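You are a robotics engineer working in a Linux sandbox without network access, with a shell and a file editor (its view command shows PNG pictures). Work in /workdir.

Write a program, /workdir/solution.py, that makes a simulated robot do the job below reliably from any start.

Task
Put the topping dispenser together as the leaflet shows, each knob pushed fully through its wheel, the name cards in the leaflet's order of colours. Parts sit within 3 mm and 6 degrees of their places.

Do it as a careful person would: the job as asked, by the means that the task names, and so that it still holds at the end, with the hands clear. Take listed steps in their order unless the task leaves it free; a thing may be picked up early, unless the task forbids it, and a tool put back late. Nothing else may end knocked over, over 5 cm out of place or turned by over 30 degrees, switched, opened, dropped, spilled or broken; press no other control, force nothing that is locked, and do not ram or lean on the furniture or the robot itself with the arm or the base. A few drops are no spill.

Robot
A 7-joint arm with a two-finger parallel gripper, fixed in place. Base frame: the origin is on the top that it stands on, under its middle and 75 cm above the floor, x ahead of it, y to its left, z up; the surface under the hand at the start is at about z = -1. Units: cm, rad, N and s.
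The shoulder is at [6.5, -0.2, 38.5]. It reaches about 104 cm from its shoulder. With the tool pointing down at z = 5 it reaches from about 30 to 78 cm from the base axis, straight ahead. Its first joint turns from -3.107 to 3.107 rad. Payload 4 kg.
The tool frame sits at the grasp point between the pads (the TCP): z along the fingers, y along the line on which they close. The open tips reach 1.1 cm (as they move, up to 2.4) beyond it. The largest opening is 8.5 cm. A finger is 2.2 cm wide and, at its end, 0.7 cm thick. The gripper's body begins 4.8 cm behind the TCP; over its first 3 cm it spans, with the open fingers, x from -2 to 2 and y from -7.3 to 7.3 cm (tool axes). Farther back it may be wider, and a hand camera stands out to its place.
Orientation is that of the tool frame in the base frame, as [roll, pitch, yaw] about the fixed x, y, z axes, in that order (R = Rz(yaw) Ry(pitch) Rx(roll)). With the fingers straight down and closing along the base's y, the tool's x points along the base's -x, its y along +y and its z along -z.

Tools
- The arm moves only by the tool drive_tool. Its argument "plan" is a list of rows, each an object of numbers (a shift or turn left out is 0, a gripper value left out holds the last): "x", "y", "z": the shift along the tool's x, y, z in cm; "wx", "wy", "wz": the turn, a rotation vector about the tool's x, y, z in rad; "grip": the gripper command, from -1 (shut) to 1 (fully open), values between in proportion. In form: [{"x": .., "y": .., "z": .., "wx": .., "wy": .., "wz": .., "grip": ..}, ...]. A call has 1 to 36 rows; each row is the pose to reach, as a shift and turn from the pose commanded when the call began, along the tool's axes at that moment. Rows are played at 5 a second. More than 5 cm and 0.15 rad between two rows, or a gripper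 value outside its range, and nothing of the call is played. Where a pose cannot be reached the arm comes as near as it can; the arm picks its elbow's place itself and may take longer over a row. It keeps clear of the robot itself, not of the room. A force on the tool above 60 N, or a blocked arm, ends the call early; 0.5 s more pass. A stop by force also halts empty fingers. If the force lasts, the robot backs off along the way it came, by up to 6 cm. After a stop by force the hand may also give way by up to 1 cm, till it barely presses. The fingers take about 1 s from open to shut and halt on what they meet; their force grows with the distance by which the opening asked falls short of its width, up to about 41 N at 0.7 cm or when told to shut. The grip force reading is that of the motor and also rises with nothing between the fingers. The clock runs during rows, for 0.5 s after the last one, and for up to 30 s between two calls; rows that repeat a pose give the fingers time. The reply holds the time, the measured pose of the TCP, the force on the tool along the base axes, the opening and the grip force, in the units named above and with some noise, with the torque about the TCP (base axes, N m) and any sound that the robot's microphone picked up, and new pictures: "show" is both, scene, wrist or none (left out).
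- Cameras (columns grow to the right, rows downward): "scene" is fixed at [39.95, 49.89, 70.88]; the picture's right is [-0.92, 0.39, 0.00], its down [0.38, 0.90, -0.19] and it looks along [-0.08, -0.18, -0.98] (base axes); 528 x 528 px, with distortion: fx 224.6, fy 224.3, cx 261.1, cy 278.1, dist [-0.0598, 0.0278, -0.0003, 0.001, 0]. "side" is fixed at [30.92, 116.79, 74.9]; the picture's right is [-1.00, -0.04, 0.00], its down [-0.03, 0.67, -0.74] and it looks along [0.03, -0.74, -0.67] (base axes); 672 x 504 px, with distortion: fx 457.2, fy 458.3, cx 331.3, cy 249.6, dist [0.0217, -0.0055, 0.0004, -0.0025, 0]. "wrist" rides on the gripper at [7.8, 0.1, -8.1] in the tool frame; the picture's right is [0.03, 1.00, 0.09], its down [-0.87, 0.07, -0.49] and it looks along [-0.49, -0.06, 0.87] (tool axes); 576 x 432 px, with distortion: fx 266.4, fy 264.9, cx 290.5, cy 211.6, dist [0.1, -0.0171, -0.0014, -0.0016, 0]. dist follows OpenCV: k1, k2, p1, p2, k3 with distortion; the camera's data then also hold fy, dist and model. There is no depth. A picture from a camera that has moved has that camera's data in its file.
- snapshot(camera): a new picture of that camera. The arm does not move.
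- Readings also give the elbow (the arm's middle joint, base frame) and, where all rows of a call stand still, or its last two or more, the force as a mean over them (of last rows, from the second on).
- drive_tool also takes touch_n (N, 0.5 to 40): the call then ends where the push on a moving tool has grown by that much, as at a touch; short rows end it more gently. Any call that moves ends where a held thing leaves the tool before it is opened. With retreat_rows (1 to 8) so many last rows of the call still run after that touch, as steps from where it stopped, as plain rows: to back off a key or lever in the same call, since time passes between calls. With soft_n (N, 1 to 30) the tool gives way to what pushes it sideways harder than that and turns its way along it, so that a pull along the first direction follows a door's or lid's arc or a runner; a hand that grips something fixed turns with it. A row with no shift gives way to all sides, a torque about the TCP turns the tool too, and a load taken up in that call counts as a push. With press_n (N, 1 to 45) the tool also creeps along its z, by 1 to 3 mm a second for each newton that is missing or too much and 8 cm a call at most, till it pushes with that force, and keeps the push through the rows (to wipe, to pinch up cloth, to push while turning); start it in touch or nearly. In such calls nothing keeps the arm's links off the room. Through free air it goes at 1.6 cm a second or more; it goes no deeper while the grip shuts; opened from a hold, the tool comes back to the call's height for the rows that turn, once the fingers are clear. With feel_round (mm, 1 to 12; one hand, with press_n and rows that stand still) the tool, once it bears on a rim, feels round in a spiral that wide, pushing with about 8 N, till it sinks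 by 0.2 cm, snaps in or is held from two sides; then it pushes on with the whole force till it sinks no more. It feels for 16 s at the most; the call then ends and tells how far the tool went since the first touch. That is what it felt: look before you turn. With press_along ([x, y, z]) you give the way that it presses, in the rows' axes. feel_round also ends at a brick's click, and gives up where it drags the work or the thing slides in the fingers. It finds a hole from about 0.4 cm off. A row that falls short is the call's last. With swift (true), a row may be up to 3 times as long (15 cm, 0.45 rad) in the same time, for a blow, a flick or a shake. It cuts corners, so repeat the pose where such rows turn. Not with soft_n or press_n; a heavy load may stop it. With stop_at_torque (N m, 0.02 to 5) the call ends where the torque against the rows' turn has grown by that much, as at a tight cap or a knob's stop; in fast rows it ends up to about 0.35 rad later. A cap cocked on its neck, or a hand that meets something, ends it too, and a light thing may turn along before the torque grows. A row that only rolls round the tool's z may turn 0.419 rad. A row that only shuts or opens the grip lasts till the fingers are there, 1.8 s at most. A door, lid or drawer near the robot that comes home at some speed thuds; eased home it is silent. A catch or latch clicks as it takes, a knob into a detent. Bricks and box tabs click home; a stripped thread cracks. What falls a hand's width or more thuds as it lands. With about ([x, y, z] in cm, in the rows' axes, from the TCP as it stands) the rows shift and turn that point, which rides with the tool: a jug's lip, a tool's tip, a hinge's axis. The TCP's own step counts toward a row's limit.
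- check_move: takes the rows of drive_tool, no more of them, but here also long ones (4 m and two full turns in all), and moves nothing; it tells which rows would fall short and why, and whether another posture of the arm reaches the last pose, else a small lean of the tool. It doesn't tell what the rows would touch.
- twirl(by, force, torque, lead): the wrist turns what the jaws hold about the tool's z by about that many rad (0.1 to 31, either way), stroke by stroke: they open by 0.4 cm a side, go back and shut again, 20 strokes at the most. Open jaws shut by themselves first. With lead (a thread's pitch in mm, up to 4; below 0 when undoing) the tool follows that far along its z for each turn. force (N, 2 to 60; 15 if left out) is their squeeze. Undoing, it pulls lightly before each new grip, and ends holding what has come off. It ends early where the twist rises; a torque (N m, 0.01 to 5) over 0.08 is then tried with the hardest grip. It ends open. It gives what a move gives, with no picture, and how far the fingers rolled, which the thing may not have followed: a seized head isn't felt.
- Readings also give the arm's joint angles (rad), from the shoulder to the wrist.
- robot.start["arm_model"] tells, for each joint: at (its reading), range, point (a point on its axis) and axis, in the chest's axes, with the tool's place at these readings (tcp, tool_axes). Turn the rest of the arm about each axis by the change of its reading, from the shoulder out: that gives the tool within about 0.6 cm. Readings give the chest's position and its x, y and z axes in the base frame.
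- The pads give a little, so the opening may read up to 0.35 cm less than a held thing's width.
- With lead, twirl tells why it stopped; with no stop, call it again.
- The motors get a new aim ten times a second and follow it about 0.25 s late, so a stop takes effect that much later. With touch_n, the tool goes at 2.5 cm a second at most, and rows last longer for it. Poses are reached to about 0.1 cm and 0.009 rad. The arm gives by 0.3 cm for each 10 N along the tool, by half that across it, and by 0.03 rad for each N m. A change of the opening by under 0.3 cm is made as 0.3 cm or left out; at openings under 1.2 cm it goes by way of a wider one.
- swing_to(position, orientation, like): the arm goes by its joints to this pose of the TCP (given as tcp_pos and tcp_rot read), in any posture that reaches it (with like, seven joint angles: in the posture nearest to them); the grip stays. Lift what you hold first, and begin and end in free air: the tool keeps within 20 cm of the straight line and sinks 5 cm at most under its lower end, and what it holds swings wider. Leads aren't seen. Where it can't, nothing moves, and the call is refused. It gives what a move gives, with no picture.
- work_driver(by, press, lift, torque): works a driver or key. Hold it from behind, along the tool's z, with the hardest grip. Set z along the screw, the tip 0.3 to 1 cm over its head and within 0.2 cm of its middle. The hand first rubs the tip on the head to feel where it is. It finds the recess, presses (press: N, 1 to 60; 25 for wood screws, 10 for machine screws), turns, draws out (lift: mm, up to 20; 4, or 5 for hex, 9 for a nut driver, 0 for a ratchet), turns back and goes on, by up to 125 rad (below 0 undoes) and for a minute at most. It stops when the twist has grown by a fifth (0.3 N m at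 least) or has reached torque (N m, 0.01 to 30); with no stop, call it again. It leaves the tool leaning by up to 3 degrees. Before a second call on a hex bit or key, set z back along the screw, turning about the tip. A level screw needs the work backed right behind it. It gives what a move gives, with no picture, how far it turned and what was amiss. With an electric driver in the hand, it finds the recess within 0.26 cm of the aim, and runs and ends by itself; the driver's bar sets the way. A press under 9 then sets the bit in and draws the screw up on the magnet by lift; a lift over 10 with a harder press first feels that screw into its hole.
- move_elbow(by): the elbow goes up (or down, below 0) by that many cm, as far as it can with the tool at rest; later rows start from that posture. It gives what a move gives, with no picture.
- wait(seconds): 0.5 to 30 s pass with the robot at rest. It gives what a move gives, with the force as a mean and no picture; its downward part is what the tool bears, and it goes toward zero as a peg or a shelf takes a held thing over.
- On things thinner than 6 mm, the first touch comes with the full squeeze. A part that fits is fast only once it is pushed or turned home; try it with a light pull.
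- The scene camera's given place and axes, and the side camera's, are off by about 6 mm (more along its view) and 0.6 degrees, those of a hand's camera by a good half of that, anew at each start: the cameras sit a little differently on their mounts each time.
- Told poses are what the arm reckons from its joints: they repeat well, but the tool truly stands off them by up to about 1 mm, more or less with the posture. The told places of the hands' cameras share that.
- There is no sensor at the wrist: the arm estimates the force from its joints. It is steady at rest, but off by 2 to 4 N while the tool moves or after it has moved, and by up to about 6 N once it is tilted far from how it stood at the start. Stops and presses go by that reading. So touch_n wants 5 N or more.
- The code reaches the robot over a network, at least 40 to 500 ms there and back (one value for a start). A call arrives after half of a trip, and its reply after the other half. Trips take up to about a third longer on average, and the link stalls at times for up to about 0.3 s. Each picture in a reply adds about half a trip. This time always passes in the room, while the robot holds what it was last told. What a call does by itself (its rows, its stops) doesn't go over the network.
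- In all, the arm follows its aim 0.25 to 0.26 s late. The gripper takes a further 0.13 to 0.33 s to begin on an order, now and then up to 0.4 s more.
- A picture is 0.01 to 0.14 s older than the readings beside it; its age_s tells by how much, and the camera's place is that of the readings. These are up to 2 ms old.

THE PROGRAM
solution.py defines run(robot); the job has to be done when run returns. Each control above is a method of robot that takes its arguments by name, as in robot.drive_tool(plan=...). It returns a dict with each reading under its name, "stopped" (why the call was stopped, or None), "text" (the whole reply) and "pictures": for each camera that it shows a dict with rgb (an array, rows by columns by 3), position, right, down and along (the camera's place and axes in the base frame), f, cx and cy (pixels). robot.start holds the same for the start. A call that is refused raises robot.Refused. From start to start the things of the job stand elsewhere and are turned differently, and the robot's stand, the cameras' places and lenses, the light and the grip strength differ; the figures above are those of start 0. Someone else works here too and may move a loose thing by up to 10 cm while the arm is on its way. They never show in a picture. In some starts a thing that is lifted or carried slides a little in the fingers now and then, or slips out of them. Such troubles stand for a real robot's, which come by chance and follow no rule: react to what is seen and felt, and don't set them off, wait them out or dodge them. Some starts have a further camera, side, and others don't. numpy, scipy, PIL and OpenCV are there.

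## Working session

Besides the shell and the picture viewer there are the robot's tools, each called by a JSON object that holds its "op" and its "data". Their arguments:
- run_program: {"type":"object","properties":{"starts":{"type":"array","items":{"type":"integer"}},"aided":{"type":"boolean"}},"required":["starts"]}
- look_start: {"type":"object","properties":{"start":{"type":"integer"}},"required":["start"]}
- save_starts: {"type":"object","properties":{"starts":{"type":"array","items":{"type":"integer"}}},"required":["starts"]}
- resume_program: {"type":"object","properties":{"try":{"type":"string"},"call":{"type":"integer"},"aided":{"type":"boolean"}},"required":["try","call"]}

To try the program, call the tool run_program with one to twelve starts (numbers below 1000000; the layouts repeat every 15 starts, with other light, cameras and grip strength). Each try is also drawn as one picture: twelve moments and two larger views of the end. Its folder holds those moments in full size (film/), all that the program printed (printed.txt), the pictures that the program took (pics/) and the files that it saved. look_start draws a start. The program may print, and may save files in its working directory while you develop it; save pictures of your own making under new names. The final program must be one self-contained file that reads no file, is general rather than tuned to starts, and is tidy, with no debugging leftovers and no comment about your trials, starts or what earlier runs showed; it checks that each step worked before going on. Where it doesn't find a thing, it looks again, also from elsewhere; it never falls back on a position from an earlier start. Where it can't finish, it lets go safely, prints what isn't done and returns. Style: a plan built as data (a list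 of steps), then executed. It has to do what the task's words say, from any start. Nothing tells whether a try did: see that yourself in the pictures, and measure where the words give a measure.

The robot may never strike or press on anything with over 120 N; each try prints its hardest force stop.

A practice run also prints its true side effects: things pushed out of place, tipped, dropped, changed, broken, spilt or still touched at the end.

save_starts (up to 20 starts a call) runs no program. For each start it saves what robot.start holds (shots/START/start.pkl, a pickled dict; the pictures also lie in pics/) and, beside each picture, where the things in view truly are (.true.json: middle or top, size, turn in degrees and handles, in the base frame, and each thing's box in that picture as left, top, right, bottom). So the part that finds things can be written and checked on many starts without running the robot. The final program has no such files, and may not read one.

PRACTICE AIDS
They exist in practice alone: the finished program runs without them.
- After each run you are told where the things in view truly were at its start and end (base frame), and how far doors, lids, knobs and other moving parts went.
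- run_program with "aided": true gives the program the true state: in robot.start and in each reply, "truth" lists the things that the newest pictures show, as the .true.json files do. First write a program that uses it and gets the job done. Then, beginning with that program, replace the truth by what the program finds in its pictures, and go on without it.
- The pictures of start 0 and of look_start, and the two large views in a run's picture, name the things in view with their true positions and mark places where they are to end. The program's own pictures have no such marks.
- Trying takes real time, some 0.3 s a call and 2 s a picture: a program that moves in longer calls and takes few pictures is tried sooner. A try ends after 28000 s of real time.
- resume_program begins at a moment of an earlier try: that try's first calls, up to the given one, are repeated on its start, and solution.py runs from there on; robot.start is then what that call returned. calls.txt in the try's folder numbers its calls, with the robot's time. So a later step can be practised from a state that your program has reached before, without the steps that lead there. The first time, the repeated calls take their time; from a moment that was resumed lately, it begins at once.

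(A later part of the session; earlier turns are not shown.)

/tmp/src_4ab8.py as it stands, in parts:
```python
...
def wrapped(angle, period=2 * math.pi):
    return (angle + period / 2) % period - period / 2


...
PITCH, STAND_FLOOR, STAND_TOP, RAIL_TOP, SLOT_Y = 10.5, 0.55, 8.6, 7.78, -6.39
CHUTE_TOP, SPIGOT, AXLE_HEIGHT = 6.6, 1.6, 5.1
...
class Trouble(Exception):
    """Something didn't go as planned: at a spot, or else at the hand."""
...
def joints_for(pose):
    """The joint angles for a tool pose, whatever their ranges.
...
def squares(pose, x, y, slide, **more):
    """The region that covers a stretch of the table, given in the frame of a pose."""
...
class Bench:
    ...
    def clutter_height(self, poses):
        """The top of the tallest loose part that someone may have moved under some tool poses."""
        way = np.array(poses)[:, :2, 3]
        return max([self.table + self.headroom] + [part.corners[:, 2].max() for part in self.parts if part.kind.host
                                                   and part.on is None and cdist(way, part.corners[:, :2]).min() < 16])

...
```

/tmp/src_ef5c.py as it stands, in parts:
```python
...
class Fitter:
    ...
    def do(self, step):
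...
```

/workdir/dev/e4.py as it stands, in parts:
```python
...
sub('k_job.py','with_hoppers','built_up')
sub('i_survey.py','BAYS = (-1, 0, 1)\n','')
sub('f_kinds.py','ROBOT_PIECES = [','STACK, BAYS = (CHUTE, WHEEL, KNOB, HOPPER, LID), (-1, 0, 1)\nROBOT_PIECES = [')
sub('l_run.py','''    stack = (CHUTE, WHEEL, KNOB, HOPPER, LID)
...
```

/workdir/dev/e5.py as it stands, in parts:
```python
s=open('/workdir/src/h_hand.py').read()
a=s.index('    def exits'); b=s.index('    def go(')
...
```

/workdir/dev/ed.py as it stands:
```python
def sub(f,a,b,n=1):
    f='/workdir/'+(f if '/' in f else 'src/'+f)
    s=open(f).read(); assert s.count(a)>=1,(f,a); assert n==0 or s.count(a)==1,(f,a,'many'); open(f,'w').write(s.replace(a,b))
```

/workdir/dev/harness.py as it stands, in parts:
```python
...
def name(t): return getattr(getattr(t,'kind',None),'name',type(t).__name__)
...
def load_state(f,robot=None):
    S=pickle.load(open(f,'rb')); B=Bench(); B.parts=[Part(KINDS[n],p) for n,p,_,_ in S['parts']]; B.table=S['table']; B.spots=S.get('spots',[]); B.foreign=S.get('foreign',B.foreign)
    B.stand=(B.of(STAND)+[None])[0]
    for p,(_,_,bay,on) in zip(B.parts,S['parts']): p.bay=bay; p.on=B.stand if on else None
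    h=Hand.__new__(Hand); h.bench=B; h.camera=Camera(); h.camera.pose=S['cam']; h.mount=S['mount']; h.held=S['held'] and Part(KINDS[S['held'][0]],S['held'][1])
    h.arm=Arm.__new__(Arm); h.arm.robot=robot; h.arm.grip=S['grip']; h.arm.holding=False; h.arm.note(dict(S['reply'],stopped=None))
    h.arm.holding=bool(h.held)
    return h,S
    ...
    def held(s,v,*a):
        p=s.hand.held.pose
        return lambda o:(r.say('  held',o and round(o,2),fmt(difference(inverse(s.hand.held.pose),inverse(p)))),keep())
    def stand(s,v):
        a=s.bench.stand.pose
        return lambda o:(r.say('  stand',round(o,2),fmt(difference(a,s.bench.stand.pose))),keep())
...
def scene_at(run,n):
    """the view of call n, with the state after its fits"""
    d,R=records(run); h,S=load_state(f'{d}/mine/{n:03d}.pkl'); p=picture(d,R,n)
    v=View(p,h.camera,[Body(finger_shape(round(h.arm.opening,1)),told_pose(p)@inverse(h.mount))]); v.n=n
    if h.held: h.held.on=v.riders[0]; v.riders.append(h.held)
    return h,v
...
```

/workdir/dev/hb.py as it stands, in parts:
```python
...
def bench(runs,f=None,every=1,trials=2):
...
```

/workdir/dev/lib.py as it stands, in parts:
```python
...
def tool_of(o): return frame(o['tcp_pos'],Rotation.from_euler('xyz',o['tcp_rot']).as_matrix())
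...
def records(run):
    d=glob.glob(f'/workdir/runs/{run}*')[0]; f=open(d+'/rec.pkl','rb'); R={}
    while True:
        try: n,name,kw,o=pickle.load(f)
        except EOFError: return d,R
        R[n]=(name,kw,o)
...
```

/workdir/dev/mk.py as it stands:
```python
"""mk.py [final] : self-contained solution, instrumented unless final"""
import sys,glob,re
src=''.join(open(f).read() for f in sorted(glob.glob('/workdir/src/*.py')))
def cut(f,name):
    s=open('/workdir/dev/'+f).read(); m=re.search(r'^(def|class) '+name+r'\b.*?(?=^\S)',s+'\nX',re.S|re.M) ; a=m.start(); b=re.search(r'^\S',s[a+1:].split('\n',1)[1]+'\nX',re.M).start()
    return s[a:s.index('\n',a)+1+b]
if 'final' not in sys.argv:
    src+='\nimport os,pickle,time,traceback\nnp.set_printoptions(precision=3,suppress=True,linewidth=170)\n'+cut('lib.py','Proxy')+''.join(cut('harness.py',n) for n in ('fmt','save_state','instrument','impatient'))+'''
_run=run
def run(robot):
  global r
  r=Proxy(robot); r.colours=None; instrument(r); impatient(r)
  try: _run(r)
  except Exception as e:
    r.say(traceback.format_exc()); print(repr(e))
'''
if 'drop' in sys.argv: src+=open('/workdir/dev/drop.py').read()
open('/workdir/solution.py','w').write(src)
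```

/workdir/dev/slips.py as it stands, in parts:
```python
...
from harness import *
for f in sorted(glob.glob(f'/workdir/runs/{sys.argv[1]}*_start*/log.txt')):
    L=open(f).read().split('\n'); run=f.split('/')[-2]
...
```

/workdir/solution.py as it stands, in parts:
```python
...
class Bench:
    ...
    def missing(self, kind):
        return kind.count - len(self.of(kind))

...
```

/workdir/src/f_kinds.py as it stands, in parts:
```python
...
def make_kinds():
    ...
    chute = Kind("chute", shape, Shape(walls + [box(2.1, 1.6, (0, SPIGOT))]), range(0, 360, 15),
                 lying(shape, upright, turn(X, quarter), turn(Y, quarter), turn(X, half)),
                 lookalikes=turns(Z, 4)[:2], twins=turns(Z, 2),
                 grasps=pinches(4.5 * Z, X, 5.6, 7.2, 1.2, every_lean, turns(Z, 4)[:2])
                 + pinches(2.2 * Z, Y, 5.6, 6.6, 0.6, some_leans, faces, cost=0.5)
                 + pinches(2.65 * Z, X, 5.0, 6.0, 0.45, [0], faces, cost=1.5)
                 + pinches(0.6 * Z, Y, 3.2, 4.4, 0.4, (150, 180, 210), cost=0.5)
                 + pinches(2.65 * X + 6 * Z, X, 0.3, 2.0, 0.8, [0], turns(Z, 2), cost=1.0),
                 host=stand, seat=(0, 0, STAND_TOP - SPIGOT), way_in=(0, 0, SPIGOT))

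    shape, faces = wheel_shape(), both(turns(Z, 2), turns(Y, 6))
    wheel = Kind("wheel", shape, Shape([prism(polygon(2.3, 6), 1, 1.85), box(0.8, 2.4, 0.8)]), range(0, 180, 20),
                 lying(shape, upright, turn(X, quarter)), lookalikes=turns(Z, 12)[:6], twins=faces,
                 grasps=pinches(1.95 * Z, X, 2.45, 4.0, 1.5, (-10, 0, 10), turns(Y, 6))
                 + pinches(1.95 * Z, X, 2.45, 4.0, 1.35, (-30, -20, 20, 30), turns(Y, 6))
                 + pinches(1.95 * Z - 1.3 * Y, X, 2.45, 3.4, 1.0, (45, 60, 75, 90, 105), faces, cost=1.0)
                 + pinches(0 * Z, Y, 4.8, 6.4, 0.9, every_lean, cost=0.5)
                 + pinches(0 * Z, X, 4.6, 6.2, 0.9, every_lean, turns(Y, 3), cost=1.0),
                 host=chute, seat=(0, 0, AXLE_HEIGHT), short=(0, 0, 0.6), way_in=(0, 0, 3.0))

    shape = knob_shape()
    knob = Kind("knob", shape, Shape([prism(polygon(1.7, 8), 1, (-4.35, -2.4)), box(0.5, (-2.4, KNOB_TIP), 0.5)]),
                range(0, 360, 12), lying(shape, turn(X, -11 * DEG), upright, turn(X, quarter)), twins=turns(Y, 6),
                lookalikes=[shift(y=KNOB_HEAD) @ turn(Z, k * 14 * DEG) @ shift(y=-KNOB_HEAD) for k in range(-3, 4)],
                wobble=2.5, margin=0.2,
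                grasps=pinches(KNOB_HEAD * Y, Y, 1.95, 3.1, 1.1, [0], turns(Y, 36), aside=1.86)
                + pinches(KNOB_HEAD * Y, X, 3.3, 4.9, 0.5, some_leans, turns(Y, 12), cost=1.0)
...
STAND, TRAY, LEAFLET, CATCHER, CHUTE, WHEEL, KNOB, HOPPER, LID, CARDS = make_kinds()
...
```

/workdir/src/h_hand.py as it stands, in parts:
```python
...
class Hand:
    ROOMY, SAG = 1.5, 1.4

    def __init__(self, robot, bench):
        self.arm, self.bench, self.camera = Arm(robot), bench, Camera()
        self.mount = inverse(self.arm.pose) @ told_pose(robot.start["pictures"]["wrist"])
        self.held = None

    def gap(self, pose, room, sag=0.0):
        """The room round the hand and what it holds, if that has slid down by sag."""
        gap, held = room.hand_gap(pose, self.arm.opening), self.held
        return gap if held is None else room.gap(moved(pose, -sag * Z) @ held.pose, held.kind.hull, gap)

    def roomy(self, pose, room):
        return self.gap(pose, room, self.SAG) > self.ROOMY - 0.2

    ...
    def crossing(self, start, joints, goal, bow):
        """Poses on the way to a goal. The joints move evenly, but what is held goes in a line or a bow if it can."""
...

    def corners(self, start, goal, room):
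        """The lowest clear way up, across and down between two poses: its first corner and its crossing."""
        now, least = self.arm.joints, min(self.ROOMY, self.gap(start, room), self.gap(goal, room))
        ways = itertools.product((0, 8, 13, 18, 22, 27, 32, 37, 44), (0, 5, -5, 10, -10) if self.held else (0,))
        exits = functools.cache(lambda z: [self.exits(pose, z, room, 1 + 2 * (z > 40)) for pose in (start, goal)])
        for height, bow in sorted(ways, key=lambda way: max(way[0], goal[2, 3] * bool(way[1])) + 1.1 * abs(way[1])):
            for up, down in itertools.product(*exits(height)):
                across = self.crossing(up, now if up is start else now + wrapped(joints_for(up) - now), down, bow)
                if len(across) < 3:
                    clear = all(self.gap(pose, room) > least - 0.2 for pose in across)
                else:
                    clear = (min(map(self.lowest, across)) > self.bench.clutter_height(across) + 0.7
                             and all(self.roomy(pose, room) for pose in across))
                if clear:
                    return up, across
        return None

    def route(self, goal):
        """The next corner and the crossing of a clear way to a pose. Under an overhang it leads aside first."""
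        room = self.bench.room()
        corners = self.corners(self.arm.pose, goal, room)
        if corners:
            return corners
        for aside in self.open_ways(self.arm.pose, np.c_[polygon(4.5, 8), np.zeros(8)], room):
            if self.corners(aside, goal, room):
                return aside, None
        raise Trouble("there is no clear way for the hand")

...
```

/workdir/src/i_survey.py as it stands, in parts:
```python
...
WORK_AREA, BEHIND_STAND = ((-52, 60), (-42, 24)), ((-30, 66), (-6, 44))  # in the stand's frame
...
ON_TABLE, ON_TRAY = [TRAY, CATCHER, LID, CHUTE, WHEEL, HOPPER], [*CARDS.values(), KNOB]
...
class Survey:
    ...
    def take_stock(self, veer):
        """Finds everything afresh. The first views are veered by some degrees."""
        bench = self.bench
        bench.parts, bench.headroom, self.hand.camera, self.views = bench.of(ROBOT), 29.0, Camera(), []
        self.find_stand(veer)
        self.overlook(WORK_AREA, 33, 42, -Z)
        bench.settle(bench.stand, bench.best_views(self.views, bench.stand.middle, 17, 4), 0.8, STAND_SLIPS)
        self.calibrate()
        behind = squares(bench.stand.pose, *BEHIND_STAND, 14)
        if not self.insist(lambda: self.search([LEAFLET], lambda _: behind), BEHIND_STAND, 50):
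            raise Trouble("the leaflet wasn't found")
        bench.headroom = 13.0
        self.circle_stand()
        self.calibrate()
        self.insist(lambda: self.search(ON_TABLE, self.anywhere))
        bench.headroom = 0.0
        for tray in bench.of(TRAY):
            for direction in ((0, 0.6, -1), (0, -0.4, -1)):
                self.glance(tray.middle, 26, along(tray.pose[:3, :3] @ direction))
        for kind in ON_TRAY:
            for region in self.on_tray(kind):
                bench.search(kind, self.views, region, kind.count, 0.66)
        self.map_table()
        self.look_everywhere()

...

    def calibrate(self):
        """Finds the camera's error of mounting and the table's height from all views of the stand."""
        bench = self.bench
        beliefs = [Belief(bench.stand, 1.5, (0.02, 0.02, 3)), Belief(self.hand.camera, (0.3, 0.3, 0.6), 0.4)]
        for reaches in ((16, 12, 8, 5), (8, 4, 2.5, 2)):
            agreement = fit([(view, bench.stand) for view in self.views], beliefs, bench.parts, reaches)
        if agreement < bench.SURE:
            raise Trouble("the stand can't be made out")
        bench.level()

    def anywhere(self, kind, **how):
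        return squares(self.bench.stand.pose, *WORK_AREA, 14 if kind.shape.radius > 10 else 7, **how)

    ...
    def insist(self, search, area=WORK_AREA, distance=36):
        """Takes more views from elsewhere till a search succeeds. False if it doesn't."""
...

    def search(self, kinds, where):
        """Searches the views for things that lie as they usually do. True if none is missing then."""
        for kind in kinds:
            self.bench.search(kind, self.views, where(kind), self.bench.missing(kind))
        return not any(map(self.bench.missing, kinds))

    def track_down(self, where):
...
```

```bash
cd /workdir/dev; python - <<'E'
from ed import sub
sub('f_kinds.py','''host=stand, seat=(0, 0, STAND_TOP - SPIGOT), way_in=(0, 0, SPIGOT))''','''squeeze=0.3, host=stand, seat=(0, 0, STAND_TOP - SPIGOT), way_in=(0, 0, SPIGOT))''')
sub('f_kinds.py','''host=chute, seat=(0, 0, AXLE_HEIGHT), short''','''squeeze=0.3, host=chute, seat=(0, 0, AXLE_HEIGHT), short''')
s=open('/workdir/src/h_hand.py').read()
a=s.index('    def corners('); b=s.index('    def route(')
s=s[:a]+'''    def corners(self, start, goal, room):
        """The lowest clear way up, across and down between two poses: its first corner and its crossing.

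        What is held starts across as low as it can and climbs on the way, so that it can't fall far.
        """
        def clear_way(up, down, bow):
            across = self.crossing(up, now if up is start else now + wrapped(joints_for(up) - now), down, bow)
            if len(across) < 3:
                clear = all(self.gap(pose, room) > least - 0.2 for pose in across)
            else:
                clear = (min(map(self.lowest, across)) > self.bench.clutter_height(across) + 0.7
                         and all(self.roomy(pose, room) for pose in across))
            return clear and (up, across)

        now, least = self.arm.joints, min(self.ROOMY, self.gap(start, room), self.gap(goal, room))
        ways = itertools.product(self.HEIGHTS, (0, 5, -5, 10, -10) if self.held else (0,))
        exits = functools.cache(lambda z: [self.exits(pose, z, room, 1 + 2 * (z > 40)) for pose in (start, goal)])
        for height, bow in sorted(ways, key=lambda way: max(way[0], goal[2, 3] * bool(way[1])) + 1.1 * abs(way[1])):
            for up, down in itertools.product(*exits(height)):
                level = clear_way(up, down, bow)
                if level:
                    lower = [low for z in self.HEIGHTS if self.held and z < height for low in exits(z)[0]]
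                    return next(filter(None, (clear_way(low, down, bow) for low in lower)), level)
        return None

'''+s[b:]
s=s.replace('''    ROOMY, SAG = 1.5, 1.4
''','''    ROOMY, SAG = 1.5, 1.4
    HEIGHTS = (0, 8, 13, 18, 22, 27, 32, 37, 44)  # at which it crosses the table
''')
open('/workdir/src/h_hand.py','w').write(s)
sub('i_survey.py','''        behind = squares(bench.stand.pose, *BEHIND_STAND, 14)
        if not self.insist(lambda: self.search([LEAFLET], lambda _: behind), BEHIND_STAND, 50):
            raise Trouble("the leaflet wasn't found")
''','''        self.find_leaflet()
''')
sub('i_survey.py','''    def calibrate(self):''','''    def find_leaflet(self):
        """Searches behind the stand. A weak likeness counts only when views from elsewhere show no better one."""
        def search(least):
            return self.bench.search(LEAFLET, self.views, squares(self.bench.stand.pose, *BEHIND_STAND, 14), 1, least)

        if not (self.insist(lambda: search(0.7), BEHIND_STAND, 50) or search(0.48)):
            raise Trouble("the leaflet wasn't found")

    def calibrate(self):''')
E
grep -n "self.search(\|survey.search(" ../src/*.py; awk 'length>120' ../src/*.py
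cat > ramps.py <<'E'
from harness import *
import re,sys
for run in sys.argv[1:]:
    d,R=records(run); L=open(d+'/log.txt').read().split('\n'); out=[]
    for i,l in enumerate(L):
        if not re.search(r'\] +take ',l): continue
        hl=next((m for m in L[i+1:i+14] if '  held ' in m),None)
        if not hl: continue
        n=int(hl[1:].split()[0])
        try: h,S=load_state(f'{d}/mine/{n:03d}.pkl')
        except Exception: continue
        if not h.held: continue
        nx=next(m for m in L[L.index(hl)+1:] if '  held ' in m or 'TROUBLE' in m)
        if 'TROUBLE' in nx: continue
        k=int(nx[1:].split()[0])
        while 'tcp_pos' not in R[k][2]: k-=1
        goal=tool_of(R[k][2]); t=time.process_time()
        try: up,ac=h.route(goal); out.append(f"{h.held.kind.name[-5:]} {R[n+1][2]['tcp_pos'][2]:.0f}>{up[2,3]:.0f}..{ac[-1][2,3]:.0f} ({time.process_time()-t:.1f}s)")
        except Exception as e: out.append(repr(e))
    print(run,' | '.join(out))
E
python ramps.py 056_start87 056_start93 056_start97 056_start100
```

```text
../src/d_view.py:348:        self.search(2)
../src/i_survey.py:33:        self.insist(lambda: self.search(ON_TABLE, self.anywhere))
056_start87 tcher 8>8..8 (0.0s) | TypeError("'NoneType' object is not subscriptable") | chute 18>18..18 (0.1s) | chute 18>18..18 (0.1s) | chute 18>18..18 (0.1s) | wheel 22>22..21 (0.2s) | wheel 22>22..21 (0.1s) | wheel 13>13..13 (0.1s) | wheel 22>18..22 (0.1s) | knob 22>18..22 (0.3s) | knob 13>13..13 (0.2s) | knob 13>13..13 (0.1s) | opper 32>27..32 (0.1s) | opper 32>27..32 (0.2s) | opper 32>27..32 (0.1s) | lid 32>32..31 (0.2s) | lid 32>32..31 (0.2s) | lid 37>27..37 (0.5s) |  card 32>13..22 (0.7s) |  card 18>8..18 (0.5s) |  card 18>13..18 (0.2s)
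056_start93 tcher 8>8..8 (0.0s) | chute 18>18..18 (0.1s) | chute 18>18..18 (0.1s) | chute 18>18..18 (0.1s) | wheel 22>22..22 (0.2s) | wheel 22>22..22 (0.2s) | wheel 22>22..22 (0.2s) | knob 18>13..18 (0.1s) | knob 18>13..18 (0.1s) | knob 18>8..18 (0.1s) | opper 32>27..32 (0.1s) | opper 32>27..32 (0.2s) | opper 32>27..32 (0.1s) | lid 37>32..37 (0.2s) | lid 37>32..37 (0.2s) | lid 32>32..32 (0.1s) |  card 18>13..18 (0.3s) |  card 18>13..18 (0.3s) |  card 22>13..22 (0.2s)
056_start97 tcher 8>8..8 (0.0s) | chute 18>18..18 (0.1s) | chute 22>18..22 (0.2s) | chute 18>13..18 (0.1s) | wheel 22>22..22 (0.1s) | wheel 22>18..22 (0.2s) | wheel 18>18..21 (0.1s) | knob 22>18..22 (0.2s) | knob 18>13..13 (0.1s) | knob 13>13..13 (0.1s) | opper 32>27..32 (0.2s) | opper 32>22..32 (0.1s) | opper 32>27..32 (0.1s) | lid 32>32..32 (0.2s) | lid 32>32..32 (0.2s) | lid 32>32..32 (0.1s) |  card 27>27..27 (0.6s) |  card 18>18..18 (0.2s) |  card 18>8..18 (0.2s)
056_start100 tcher 13>13..13 (0.0s) | chute 18>18..18 (0.1s) | chute 18>18..18 (0.1s) | chute 18>13..18 (0.1s) | wheel 22>18..22 (0.2s) | wheel 22>22..22 (0.1s) | wheel 22>22..21 (0.2s) | knob 13>13..13 (0.1s) | knob 13>13..13 (0.1s) | knob 8>8..13 (0.0s) | opper 32>27..32 (0.2s) | opper 32>27..32 (0.1s) | opper 32>18..32 (0.1s) | lid 32>32..37 (0.3s) | lid 37>32..37 (0.3s) | lid 37>27..37 (0.3s) |  card 18>13..18 (0.1s) |  card 18>13..18 (0.2s) |  card 18>8..18 (0.1s)
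```

```bash
cd /workdir/dev; python - <<'E'
from ed import sub
sub('i_survey.py','''    def search(self, kinds, where):
        """Searches the views for things that lie as they usually do. True if none is missing then."""
        for kind in kinds:
            self.bench.search(kind, self.views, where(kind), self.bench.missing(kind))
        return not any(map(self.bench.missing, kinds))
''','''    def search_table(self):
        """Searches the views for things that lie on the table as they usually do. True if none is missing then."""
        for kind in ON_TABLE:
            self.bench.search(kind, self.views, self.anywhere(kind), self.bench.missing(kind))
        return not any(map(self.bench.missing, ON_TABLE))
''')
sub('i_survey.py','self.insist(lambda: self.search(ON_TABLE, self.anywhere))','self.insist(self.search_table)')
E
python mk.py; python -c "import ast;ast.parse(open('/workdir/solution.py').read())"; python firstmove.py | tail -1; awk 'length>120' ../src/*.py; rm -rf /tmp/src_bak19; cp -r ../src /tmp/src_bak19
```

```text
bad 0
```

{"op": "run_program", "data": {"starts": [83,94,98,101,102,103,104,105,106,107]}}

```text
start 83: the program ran to its end; ended at 1816 s after 774 calls; force stops 0; side effects: none; picture: runs/060_start83/film.png
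truly, at the start (base frame, cm): topping dispenser stand middle [25.6, 26.0, 4.2], turned 114.0 degrees; crumb catcher middle [44.6, 28.8, 0.7], turned 100.0 degrees; granola name card middle [32.7, 64.7, 2.0], turned -89.0 degrees; wheel chute middle [16.2, 47.1, 3.2], turned 108.0 degrees; portion wheel middle [16.6, 67.1, 1.9], turned 78.0 degrees; dispenser knob middle [39.7, 49.7, 2.1], turned 91.0 degrees; topping hopper middle [50.6, -16.0, 5.6], turned 130.0 degrees; hopper lid middle [49.9, 2.3, 1.5], turned 111.0 degrees; raisins name card middle [32.9, 57.1, 2.0], turned -89.0 degrees; wheel chute middle [18.8, 56.7, 3.2], turned 121.0 degrees; portion wheel middle [51.4, 60.5, 1.9], turned 91.0 degrees; dispenser knob middle [38.9, 57.7, 2.1], turned 69.0 degrees; topping hopper middle [37.4, -18.0, 5.6], turned 74.0 degrees; hopper lid middle [39.0, -3.0, 1.5], turned 77.0 degrees; almonds name card middle [33.0, 49.5, 2.0], turned 91.0 degrees; wheel chute middle [50.4, 49.4, 3.2], turned 96.0 degrees
truly, at the end (base frame, cm): topping dispenser stand middle [25.4, 25.9, 4.2], turned 114.0 degrees; crumb catcher middle [26.5, 26.5, 1.3], turned 114.0 degrees; granola name card middle [34.3, 18.4, 8.2], turned 114.0 degrees; wheel chute middle [28.4, 15.8, 10.2], turned 114.0 degrees; portion wheel middle [28.4, 15.8, 12.0], turned 113.0 degrees; dispenser knob middle [29.8, 16.4, 12.0], turned 113.0 degrees; topping hopper middle [20.1, 35.2, 18.6], turned 114.0 degrees; hopper lid middle [20.1, 35.2, 25.2], turned 113.0 degrees; raisins name card middle [30.1, 28.0, 8.2], turned 114.0 degrees; wheel chute middle [24.2, 25.5, 10.2], turned 114.0 degrees; portion wheel middle [24.2, 25.6, 12.0], turned 114.0 degrees; dispenser knob middle [25.6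, 26.2, 11.9], turned 114.0 degrees; topping hopper middle [24.1, 25.5, 18.6], turned 114.0 degrees; hopper lid middle [24.1, 25.6, 25.2], turned 113.0 degrees; almonds name card middle [25.9, 37.6, 8.2], turned 113.0 degrees; wheel chute middle [20.1, 35.1, 10.2], turned 114.0 degrees
[183] wheel (middle): the fingers didn't close on it

start 94: the program ran to its end; ended at 1212 s after 436 calls; force stops 0; side effects: td wheel2 on the floor; picture: runs/060_start94/film.png
truly, at the start (base frame, cm): topping dispenser stand middle [26.3, 23.4, 3.9], turned 89.0 degrees; crumb catcher middle [47.1, 16.3, 0.4], turned 82.0 degrees; granola name card middle [33.7, 58.0, 1.7], turned 88.0 degrees; wheel chute middle [25.2, 45.9, 2.9], turned 72.0 degrees; portion wheel middle [51.7, 46.0, 1.7], turned 84.0 degrees; dispenser knob middle [39.8, 51.4, 1.9], turned 61.0 degrees; topping hopper middle [48.6, -21.2, 5.4], turned 93.0 degrees; hopper lid middle [50.5, -7.3, 1.3], turned 76.0 degrees; raisins name card middle [33.9, 65.6, 1.7], turned 88.0 degrees; wheel chute middle [56.2, 52.7, 2.9], turned 78.0 degrees; portion wheel middle [20.9, 56.6, 1.7], turned 68.0 degrees; dispenser knob middle [39.7, 56.6, 1.9], turned 85.0 degrees; topping hopper middle [38.0, -16.7, 5.4], turned 79.0 degrees; hopper lid middle [38.6, -4.2, 1.3], turned 75.0 degrees; almonds name card middle [33.4, 50.4, 1.7], turned -92.0 degrees; wheel chute middle [26.9, 66.5, 2.9], turned 83.0 degrees
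truly, at the end (base frame, cm): topping dispenser stand middle [26.3, 23.4, 3.9], turned 89.0 degrees; crumb catcher middle [27.5, 23.3, 1.0], turned 89.0 degrees; granola name card middle [33.7, 58.0, 1.7], turned 88.0 degrees; wheel chute middle [25.0, 23.3, 9.9], turned 89.0 degrees; portion wheel middle [24.6, 13.0, 11.7], turned 89.0 degrees; dispenser knob middle [39.8, 51.4, 1.9], turned 61.0 degrees; topping hopper middle [48.6, -21.2, 5.4], turned 93.0 degrees; hopper lid middle [50.5, -7.3, 1.3], turned 76.0 degrees; raisins name card middle [33.9, 65.6, 1.7], turned 88.0 degrees; wheel chute middle [25.2, 33.9, 9.9], turned 89.0 degrees; portion wheel middle [25.0, 23.3, 11.7], turned 90.0 degrees; dispenser knob middle [39.7, 56.6, 1.9], turned 85.0 degrees; topping hopper middle [38.0, -16.7, 5.4], turned 79.0 degrees; hopper lid middle [38.6, -4.2, 1.3], turned 75.0 degrees; almonds name card middle [33.4, 50.4, 1.7], turned -92.0 degrees; wheel chute middle [24.7, 13.0, 9.9], turned 89.0 degrees
[200] wheel (right): it slipped out of the fingers
[276] wheel (right): it wasn't found
[357] wheel (right): it wasn't found
RuntimeError("NOT DONE wheel (right) it wasn't found")

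start 98: the program ran to its end; ended at 1818 s after 797 calls; force stops 0; side effects: none; picture: runs/060_start98/film.png
truly, at the start (base frame, cm): topping dispenser stand middle [25.6, 26.0, 4.2], turned 114.0 degrees; crumb catcher middle [44.6, 28.8, 0.7], turned 100.0 degrees; granola name card middle [32.7, 64.7, 2.0], turned -89.0 degrees; wheel chute middle [16.2, 47.1, 3.2], turned 108.0 degrees; portion wheel middle [16.6, 67.1, 1.9], turned 78.0 degrees; dispenser knob middle [39.7, 49.7, 2.1], turned 91.0 degrees; topping hopper middle [50.6, -15.9, 5.6], turned 130.0 degrees; hopper lid middle [49.9, 2.3, 1.5], turned 111.0 degrees; raisins name card middle [32.8, 57.1, 2.0], turned -89.0 degrees; wheel chute middle [18.7, 56.7, 3.2], turned 121.0 degrees; portion wheel middle [51.4, 60.5, 1.9], turned 91.0 degrees; dispenser knob middle [38.9, 57.7, 2.1], turned 69.0 degrees; topping hopper middle [37.4, -18.0, 5.6], turned 74.0 degrees; hopper lid middle [39.0, -3.0, 1.5], turned 77.0 degrees; almonds name card middle [33.0, 49.5, 2.0], turned 91.0 degrees; wheel chute middle [50.4, 49.4, 3.2], turned 96.0 degrees
truly, at the end (base frame, cm): topping dispenser stand middle [25.4, 26.0, 4.2], turned 114.0 degrees; crumb catcher middle [26.4, 26.5, 1.3], turned 114.0 degrees; granola name card middle [34.3, 18.4, 8.2], turned 114.0 degrees; wheel chute middle [28.5, 15.8, 10.2], turned 114.0 degrees; portion wheel middle [28.5, 15.9, 12.0], turned 114.0 degrees; dispenser knob middle [29.9, 16.5, 12.0], turned 114.0 degrees; topping hopper middle [19.9, 35.2, 18.6], turned 114.0 degrees; hopper lid middle [20.0, 35.2, 25.2], turned 114.0 degrees; raisins name card middle [30.0, 28.0, 8.2], turned 114.0 degrees; wheel chute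 middle [24.2, 25.5, 10.2], turned 114.0 degrees; portion wheel middle [24.2, 25.4, 12.0], turned 115.0 degrees; dispenser knob middle [25.6, 26.0, 11.9], turned 114.0 degrees; topping hopper middle [28.6, 15.8, 18.6], turned -157.0 degrees; hopper lid middle [24.3, 25.6, 25.2], turned 114.0 degrees; almonds name card middle [25.9, 37.6, 8.2], turned 113.0 degrees; wheel chute middle [19.9, 35.1, 10.2], turned 114.0 degrees
[56] crumb catcher (middle): the fingers didn't close on it
[554] hopper (middle): it slipped out of the fingers

start 101: the program ran to its end; ended at 1756 s after 767 calls; force stops 0; side effects: none; picture: runs/060_start101/film.png
truly, at the start (base frame, cm): topping dispenser stand middle [29.0, -21.9, 3.5], turned 27.0 degrees; crumb catcher middle [37.2, -35.9, 0.0], turned 25.0 degrees; granola name card middle [62.2, -1.6, 1.3], turned -143.0 degrees; wheel chute middle [43.3, 2.0, 2.5], turned 35.0 degrees; portion wheel middle [78.5, -15.8, 1.2], turned 34.0 degrees; dispenser knob middle [54.0, -14.9, 1.4], turned -12.0 degrees; topping hopper middle [6.2, -56.2, 4.9], turned 22.0 degrees; hopper lid middle [16.1, -49.6, 0.8], turned 38.0 degrees; raisins name card middle [50.0, -10.7, 1.3], turned -143.0 degrees; wheel chute middle [53.8, 0.8, 2.5], turned 6.0 degrees; portion wheel middle [63.1, -22.3, 1.2], turned 45.0 degrees; dispenser knob middle [60.1, -11.4, 1.4], turned -31.0 degrees; topping hopper middle [0.0, -43.8, 4.9], turned 21.0 degrees; hopper lid middle [10.9, -39.1, 0.8], turned 27.0 degrees; almonds name card middle [56.1, -6.1, 1.3], turned -143.0 degrees; wheel chute middle [69.9, -19.7, 2.5], turned 24.0 degrees
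truly, at the end (base frame, cm): topping dispenser stand middle [28.9, -21.8, 3.5], turned 27.0 degrees; crumb catcher middle [29.4, -22.9, 0.6], turned 27.0 degrees; granola name card middle [22.0, -31.2, 7.5], turned 27.0 degrees; wheel chute middle [28.3, -20.7, 9.5], turned 26.0 degrees; portion wheel middle [37.8, -15.8, 11.2], turned 27.0 degrees; dispenser knob middle [38.5, -17.1, 11.2], turned 28.0 degrees; topping hopper middle [37.9, -15.9, 17.9], turned 27.0 degrees; hopper lid middle [19.0, -25.4, 24.5], turned 27.0 degrees; raisins name card middle [31.2, -26.2, 7.5], turned -153.0 degrees; wheel chute middle [37.8, -15.9, 9.5], turned 27.0 degrees; portion wheel middle [18.9, -25.4, 11.3], turned 27.0 degrees; dispenser knob middle [29.0, -21.9, 11.2], turned 27.0 degrees; topping hopper middle [28.3, -20.6, 17.9], turned 27.0 degrees; hopper lid middle [37.8, -15.9, 24.5], turned 27.0 degrees; almonds name card middle [40.6, -21.4, 7.5], turned -153.0 degrees; wheel chute middle [19.0, -25.4, 9.5], turned 27.0 degrees
[648] orange card (left): it slipped out of the fingers

start 102: the program ran to its end; ended at 1885 s after 806 calls; force stops 0; side effects: none; picture: runs/060_start102/film.png
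truly, at the start (base frame, cm): topping dispenser stand middle [36.2, 3.7, 3.8], turned 40.0 degrees; crumb catcher middle [55.0, -9.5, 0.3], turned 55.0 degrees; granola name card middle [63.4, 36.0, 1.6], turned -124.0 degrees; wheel chute middle [74.6, 17.9, 2.8], turned 69.0 degrees; portion wheel middle [56.2, 40.6, 1.6], turned 50.0 degrees; dispenser knob middle [61.2, 20.5, 1.8], turned 56.0 degrees; topping hopper middle [31.1, -45.9, 5.3], turned 62.0 degrees; hopper lid middle [39.2, -33.6, 1.2], turned 49.0 degrees; raisins name card middle [59.2, 29.7, 1.6], turned 55.0 degrees; wheel chute middle [52.0, 33.2, 2.8], turned 47.0 degrees; portion wheel middle [82.0, 28.8, 1.6], turned 36.0 degrees; dispenser knob middle [64.8, 26.1, 1.8], turned 26.0 degrees; topping hopper middle [17.4, -35.4, 5.3], turned 73.0 degrees; hopper lid middle [28.7, -27.0, 1.2], turned 42.0 degrees; almonds name card middle [55.0, 23.4, 1.6], turned 56.0 degrees; wheel chute middle [69.9, 11.0, 2.8], turned 61.0 degrees
truly, at the end (base frame, cm): topping dispenser stand middle [36.1, 3.9, 3.8], turned 40.0 degrees; crumb catcher middle [36.9, 3.0, 0.9], turned 40.0 degrees; granola name card middle [31.4, -6.8, 7.8], turned 40.0 degrees; wheel chute middle [43.2, 11.7, 9.8], turned 40.0 degrees; portion wheel middle [27.2, -1.8, 11.7], turned 41.0 degrees; dispenser knob middle [28.2, -3.0, 11.6], turned 41.0 degrees; topping hopper middle [43.2, 11.7, 18.2], turned 41.0 degrees; hopper lid middle [27.2, -1.7, 24.8], turned 40.0 degrees; raisins name card middle [39.4, 0.0, 7.8], turned -139.0 degrees; wheel chute middle [27.2, -1.9, 9.8], turned 41.0 degrees; portion wheel middle [43.2, 11.8, 11.6], turned 40.0 degrees; dispenser knob middle [36.3, 3.8, 11.6], turned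 41.0 degrees; topping hopper middle [35.2, 5.0, 18.2], turned 40.0 degrees; hopper lid middle [35.2, 5.1, 24.8], turned 40.0 degrees; almonds name card middle [47.4, 6.8, 7.8], turned 40.0 degrees; wheel chute middle [35.2, 4.9, 9.8], turned 40.0 degrees
[171] wheel (left): it can't be made out between the fingers

start 103: the program ran to its end; ended at 1822 s after 759 calls; force stops 0; side effects: none; picture: runs/060_start103/film.png
truly, at the start (base frame, cm): topping dispenser stand middle [32.4, -9.7, 4.1], turned 49.0 degrees; crumb catcher middle [43.3, -25.1, 0.6], turned 37.0 degrees; granola name card middle [64.5, 11.2, 1.9], turned 38.0 degrees; wheel chute middle [73.7, -4.7, 3.1], turned 38.0 degrees; portion wheel middle [61.8, 25.9, 1.9], turned 15.0 degrees; dispenser knob middle [62.6, 1.2, 1.9], turned 108.0 degrees; topping hopper middle [14.9, -50.1, 5.6], turned 48.0 degrees; hopper lid middle [23.9, -41.5, 1.5], turned 34.0 degrees; raisins name card middle [58.5, 6.5, 1.9], turned -142.0 degrees; wheel chute middle [83.5, 1.4, 3.1], turned 41.0 degrees; portion wheel middle [64.6, -9.7, 1.9], turned 13.0 degrees; dispenser knob middle [68.7, 6.0, 2.1], turned 38.0 degrees; topping hopper middle [4.3, -39.9, 5.6], turned 36.0 degrees; hopper lid middle [18.2, -30.8, 1.5], turned 30.0 degrees; almonds name card middle [70.5, 16.0, 1.9], turned 38.0 degrees; wheel chute middle [47.2, 7.8, 3.1], turned 50.0 degrees
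truly, at the end (base frame, cm): topping dispenser stand middle [32.3, -9.6, 4.1], turned 49.0 degrees; crumb catcher middle [33.2, -10.4, 1.2], turned 49.0 degrees; granola name card middle [29.3, -20.9, 8.1], turned 49.0 degrees; wheel chute middle [31.3, -8.7, 10.1], turned 49.0 degrees; portion wheel middle [31.3, -8.7, 12.0], turned 47.0 degrees; dispenser knob middle [39.2, -1.8, 11.9], turned 49.0 degrees; topping hopper middle [38.2, -0.8, 18.5], turned 49.0 degrees; hopper lid middle [38.2, -0.8, 25.1], turned 49.0 degrees; raisins name card middle [36.2, -12.9, 8.1], turned -131.0 degrees; wheel chute middle [38.1, -0.8, 10.1], turned 49.0 degrees; portion wheel middle [24.4, -16.7, 12.0], turned 48.0 degrees; dispenser knob middle [32.5, -9.6, 11.9], turned 48.0 degrees; topping hopper middle [24.5, -16.7, 18.5], turned 49.0 degrees; hopper lid middle [31.3, -8.6, 25.1], turned 49.0 degrees; almonds name card middle [43.1, -5.0, 8.1], turned -131.0 degrees; wheel chute middle [24.5, -16.7, 10.1], turned 49.0 degrees

start 104: the program ran to its end; ended at 1894 s after 779 calls; force stops 0; side effects: none; picture: runs/060_start104/film.png
truly, at the start (base frame, cm): topping dispenser stand middle [22.5, 20.6, 4.0], turned 105.0 degrees; crumb catcher middle [39.7, 18.6, 0.5], turned 100.0 degrees; granola name card middle [27.1, 50.2, 1.8], turned -82.0 degrees; wheel chute middle [11.9, 46.4, 3.0], turned 108.0 degrees; portion wheel middle [14.1, 54.2, 1.8], turned 97.0 degrees; dispenser knob middle [33.2, 50.3, 2.0], turned 111.0 degrees; topping hopper middle [48.6, -19.6, 5.5], turned 109.0 degrees; hopper lid middle [46.5, -4.9, 1.4], turned 106.0 degrees; raisins name card middle [26.1, 57.7, 1.8], turned 96.0 degrees; wheel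 chute middle [32.5, 39.8, 3.0], turned 45.0 degrees; portion wheel middle [8.8, 64.8, 1.8], turned 58.0 degrees; dispenser knob middle [32.7, 58.6, 2.0], turned 98.0 degrees; topping hopper middle [32.0, -18.2, 5.5], turned 105.0 degrees; hopper lid middle [33.2, -3.4, 1.4], turned 81.0 degrees; almonds name card middle [25.1, 65.2, 1.8], turned -82.0 degrees; wheel chute middle [46.3, 44.1, 3.0], turned 91.0 degrees
truly, at the end (base frame, cm): topping dispenser stand middle [22.2, 20.5, 4.0], turned 105.0 degrees; crumb catcher middle [23.3, 20.9, 1.1], turned 105.0 degrees; granola name card middle [29.9, 11.8, 8.0], turned -75.0 degrees; wheel chute middle [20.8, 20.2, 10.0], turned 105.0 degrees; portion wheel middle [23.6, 10.1, 11.9], turned 116.0 degrees; dispenser knob middle [25.1, 10.5, 11.8], turned 106.0 degrees; topping hopper middle [20.7, 20.3, 18.4], turned 105.0 degrees; hopper lid middle [17.9, 30.4, 25.0], turned 106.0 degrees; raisins name card middle [27.1, 21.9, 8.0], turned 105.0 degrees; wheel chute middle [23.7, 10.1, 10.0], turned 105.0 degrees; portion wheel middle [20.8, 20.3, 11.9], turned 106.0 degrees; dispenser knob middle [22.2, 20.7, 11.8], turned 106.0 degrees; topping hopper middle [18.0, 30.3, 18.4], turned 106.0 degrees; hopper lid middle [20.7, 20.3, 25.0], turned 105.0 degrees; almonds name card middle [24.3, 32.0, 8.0], turned 105.0 degrees; wheel chute middle [18.1, 30.4, 10.0], turned 106.0 degrees
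[223] wheel (right): the fingers didn't close on it

start 105: the program ran to its end; ended at 1868 s after 789 calls; force stops 0; side effects: none; picture: runs/060_start105/film.png
truly, at the start (base frame, cm): topping dispenser stand middle [27.9, 28.1, 3.3], turned 101.0 degrees; crumb catcher middle [40.9, 36.1, -0.2], turned 104.0 degrees; granola name card middle [22.5, 56.2, 1.1], turned 107.0 degrees; wheel chute middle [11.3, 48.4, 2.3], turned 77.0 degrees; portion wheel middle [39.1, 63.4, 1.1], turned 90.0 degrees; dispenser knob middle [28.0, 60.0, 1.3], turned 58.0 degrees; topping hopper middle [55.9, -3.0, 4.8], turned 91.0 degrees; hopper lid middle [48.1, 14.1, 0.7], turned 123.0 degrees; raisins name card middle [20.2, 63.5, 1.1], turned -73.0 degrees; wheel chute middle [8.5, 60.3, 2.3], turned 85.0 degrees; portion wheel middle [37.9, 70.3, 1.1], turned 115.0 degrees; dispenser knob middle [25.8, 66.4, 1.3], turned 98.0 degrees; topping hopper middle [42.0, -8.4, 4.8], turned 98.0 degrees; hopper lid middle [36.8, 2.7, 0.7], turned 76.0 degrees; almonds name card middle [17.9, 70.7, 1.1], turned 107.0 degrees; wheel chute middle [9.6, 72.6, 2.3], turned 130.0 degrees
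truly, at the end (base frame, cm): topping dispenser stand middle [27.8, 28.1, 3.3], turned 101.0 degrees; crumb catcher middle [29.0, 28.4, 0.4], turned 101.0 degrees; granola name card middle [34.9, 18.8, 7.3], turned 101.0 degrees; wheel chute middle [26.5, 27.9, 9.3], turned 101.0 degrees; portion wheel middle [28.4, 17.7, 11.2], turned 100.0 degrees; dispenser knob middle [28.0, 28.2, 11.1], turned 101.0 degrees; topping hopper middle [26.5, 28.0, 17.7], turned 101.0 degrees; hopper lid middle [26.4, 28.0, 24.3], turned 11.0 degrees; raisins name card middle [32.8, 29.1, 7.3], turned 101.0 degrees; wheel chute middle [28.5, 17.6, 9.3], turned 101.0 degrees; portion wheel middle [26.5, 27.9, 11.2], turned 100.0 degrees; dispenser knob middle [29.9, 18.0, 11.1], turned 101.0 degrees; topping hopper middle [24.5, 38.3, 17.7], turned 101.0 degrees; hopper lid middle [24.5, 38.4, 24.3], turned 101.0 degrees; almonds name card middle [30.8, 39.4, 7.3], turned -79.0 degrees; wheel chute middle [24.5, 38.3, 9.3], turned 101.0 degrees

start 106: the program ran to its end; ended at 1997 s after 753 calls; force stops 0; side effects: none; picture: runs/060_start106/film.png
truly, at the start (base frame, cm): topping dispenser stand middle [28.4, 21.9, 4.0], turned 84.0 degrees; crumb catcher middle [50.3, 18.8, 0.5], turned 85.0 degrees; granola name card middle [35.8, 53.5, 1.8], turned 81.0 degrees; wheel chute middle [24.2, 47.5, 3.0], turned 94.0 degrees; portion wheel middle [22.6, 66.7, 1.8], turned 70.0 degrees; dispenser knob middle [39.9, 44.1, 2.0], turned 102.0 degrees; topping hopper middle [52.4, -19.1, 5.5], turned 91.0 degrees; hopper lid middle [51.0, -7.4, 1.4], turned 87.0 degrees; raisins name card middle [34.5, 46.0, 1.8], turned -99.0 degrees; wheel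 chute middle [29.2, 55.5, 3.0], turned 62.0 degrees; portion wheel middle [53.4, 56.4, 1.8], turned 104.0 degrees; dispenser knob middle [41.3, 50.6, 2.0], turned 98.0 degrees; topping hopper middle [38.7, -15.8, 5.5], turned 95.0 degrees; hopper lid middle [39.9, -2.9, 1.4], turned 78.0 degrees; almonds name card middle [37.0, 61.0, 1.8], turned 81.0 degrees; wheel chute middle [54.7, 44.6, 3.0], turned 73.0 degrees
truly, at the end (base frame, cm): topping dispenser stand middle [28.2, 22.0, 4.0], turned 84.0 degrees; crumb catcher middle [29.4, 21.8, 1.1], turned 84.0 degrees; granola name card middle [32.1, 11.0, 8.0], turned 84.0 degrees; wheel chute middle [26.8, 22.1, 10.0], turned 84.0 degrees; portion wheel middle [25.7, 11.7, 11.9], turned 92.0 degrees; dispenser knob middle [27.1, 11.5, 11.8], turned 84.0 degrees; topping hopper middle [28.0, 32.6, 18.4], turned 84.0 degrees; hopper lid middle [28.1, 32.5, 25.0], turned 84.0 degrees; raisins name card middle [33.3, 21.4, 8.0], turned -96.0 degrees; wheel chute middle [28.0, 32.6, 10.0], turned 84.0 degrees; portion wheel middle [26.9, 22.2, 11.8], turned 84.0 degrees; dispenser knob middle [28.5, 22.0, 11.8], turned 92.0 degrees; topping hopper middle [26.8, 22.1, 18.4], turned 83.0 degrees; hopper lid middle [26.8, 22.2, 25.0], turned 84.0 degrees; almonds name card middle [34.4, 31.9, 8.0], turned -96.0 degrees; wheel chute middle [25.7, 11.6, 10.0], turned 83.0 degrees
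[83] chute (left): it isn't where it was
[220] knob (left): it slipped out of the fingers

start 107: the program ran to its end; ended at 1805 s after 734 calls; force stops 0; side effects: none; picture: runs/060_start107/film.png
truly, at the start (base frame, cm): topping dispenser stand middle [36.2, 12.7, 4.3], turned 46.0 degrees; crumb catcher middle [56.3, 0.2, 0.8], turned 55.0 degrees; granola name card middle [66.5, 37.0, 2.1], turned -127.0 degrees; wheel chute middle [83.8, 28.5, 3.3], turned 58.0 degrees; portion wheel middle [54.6, 39.5, 2.1], turned 27.0 degrees; dispenser knob middle [64.1, 21.9, 2.2], turned 57.0 degrees; topping hopper middle [33.7, -33.9, 5.7], turned 60.0 degrees; hopper lid middle [44.6, -23.7, 1.6], turned 33.0 degrees; raisins name card middle [61.9, 30.9, 2.1], turned 53.0 degrees; wheel chute middle [75.3, 14.3, 3.3], turned 13.0 degrees; portion wheel middle [81.6, 22.1, 2.1], turned 58.0 degrees; dispenser knob middle [67.2, 26.0, 2.2], turned 51.0 degrees; topping hopper middle [23.5, -29.6, 5.7], turned 47.0 degrees; hopper lid middle [34.5, -16.7, 1.6], turned 55.0 degrees; almonds name card middle [57.3, 24.8, 2.1], turned 53.0 degrees; wheel chute middle [62.5, 45.6, 3.3], turned 89.0 degrees
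truly, at the end (base frame, cm): topping dispenser stand middle [36.1, 12.9, 4.3], turned 46.0 degrees; crumb catcher middle [36.8, 11.9, 1.4], turned 46.0 degrees; granola name card middle [32.6, 1.7, 8.3], turned 47.0 degrees; wheel chute middle [42.3, 21.4, 10.3], turned -134.0 degrees; portion wheel middle [27.8, 6.2, 12.2], turned 47.0 degrees; dispenser knob middle [29.0, 5.1, 12.1], turned 47.0 degrees; topping hopper middle [35.1, 13.7, 18.7], turned 47.0 degrees; hopper lid middle [35.1, 13.7, 25.3], turned 47.0 degrees; raisins name card middle [39.8, 9.3, 8.3], turned -134.0 degrees; wheel chute middle [27.8, 6.2, 10.3], turned 46.0 degrees; portion wheel middle [42.3, 21.5, 12.1], turned 46.0 degrees; dispenser knob middle [36.2, 12.7, 12.1], turned 47.0 degrees; topping hopper middle [42.3, 21.5, 18.7], turned 46.0 degrees; hopper lid middle [42.3, 21.5, 25.3], turned 47.0 degrees; almonds name card middle [47.0, 17.0, 8.3], turned 46.0 degrees; wheel chute middle [35.1, 13.7, 10.3], turned 47.0 degrees
[318] knob (middle): the fingers didn't close on it
```

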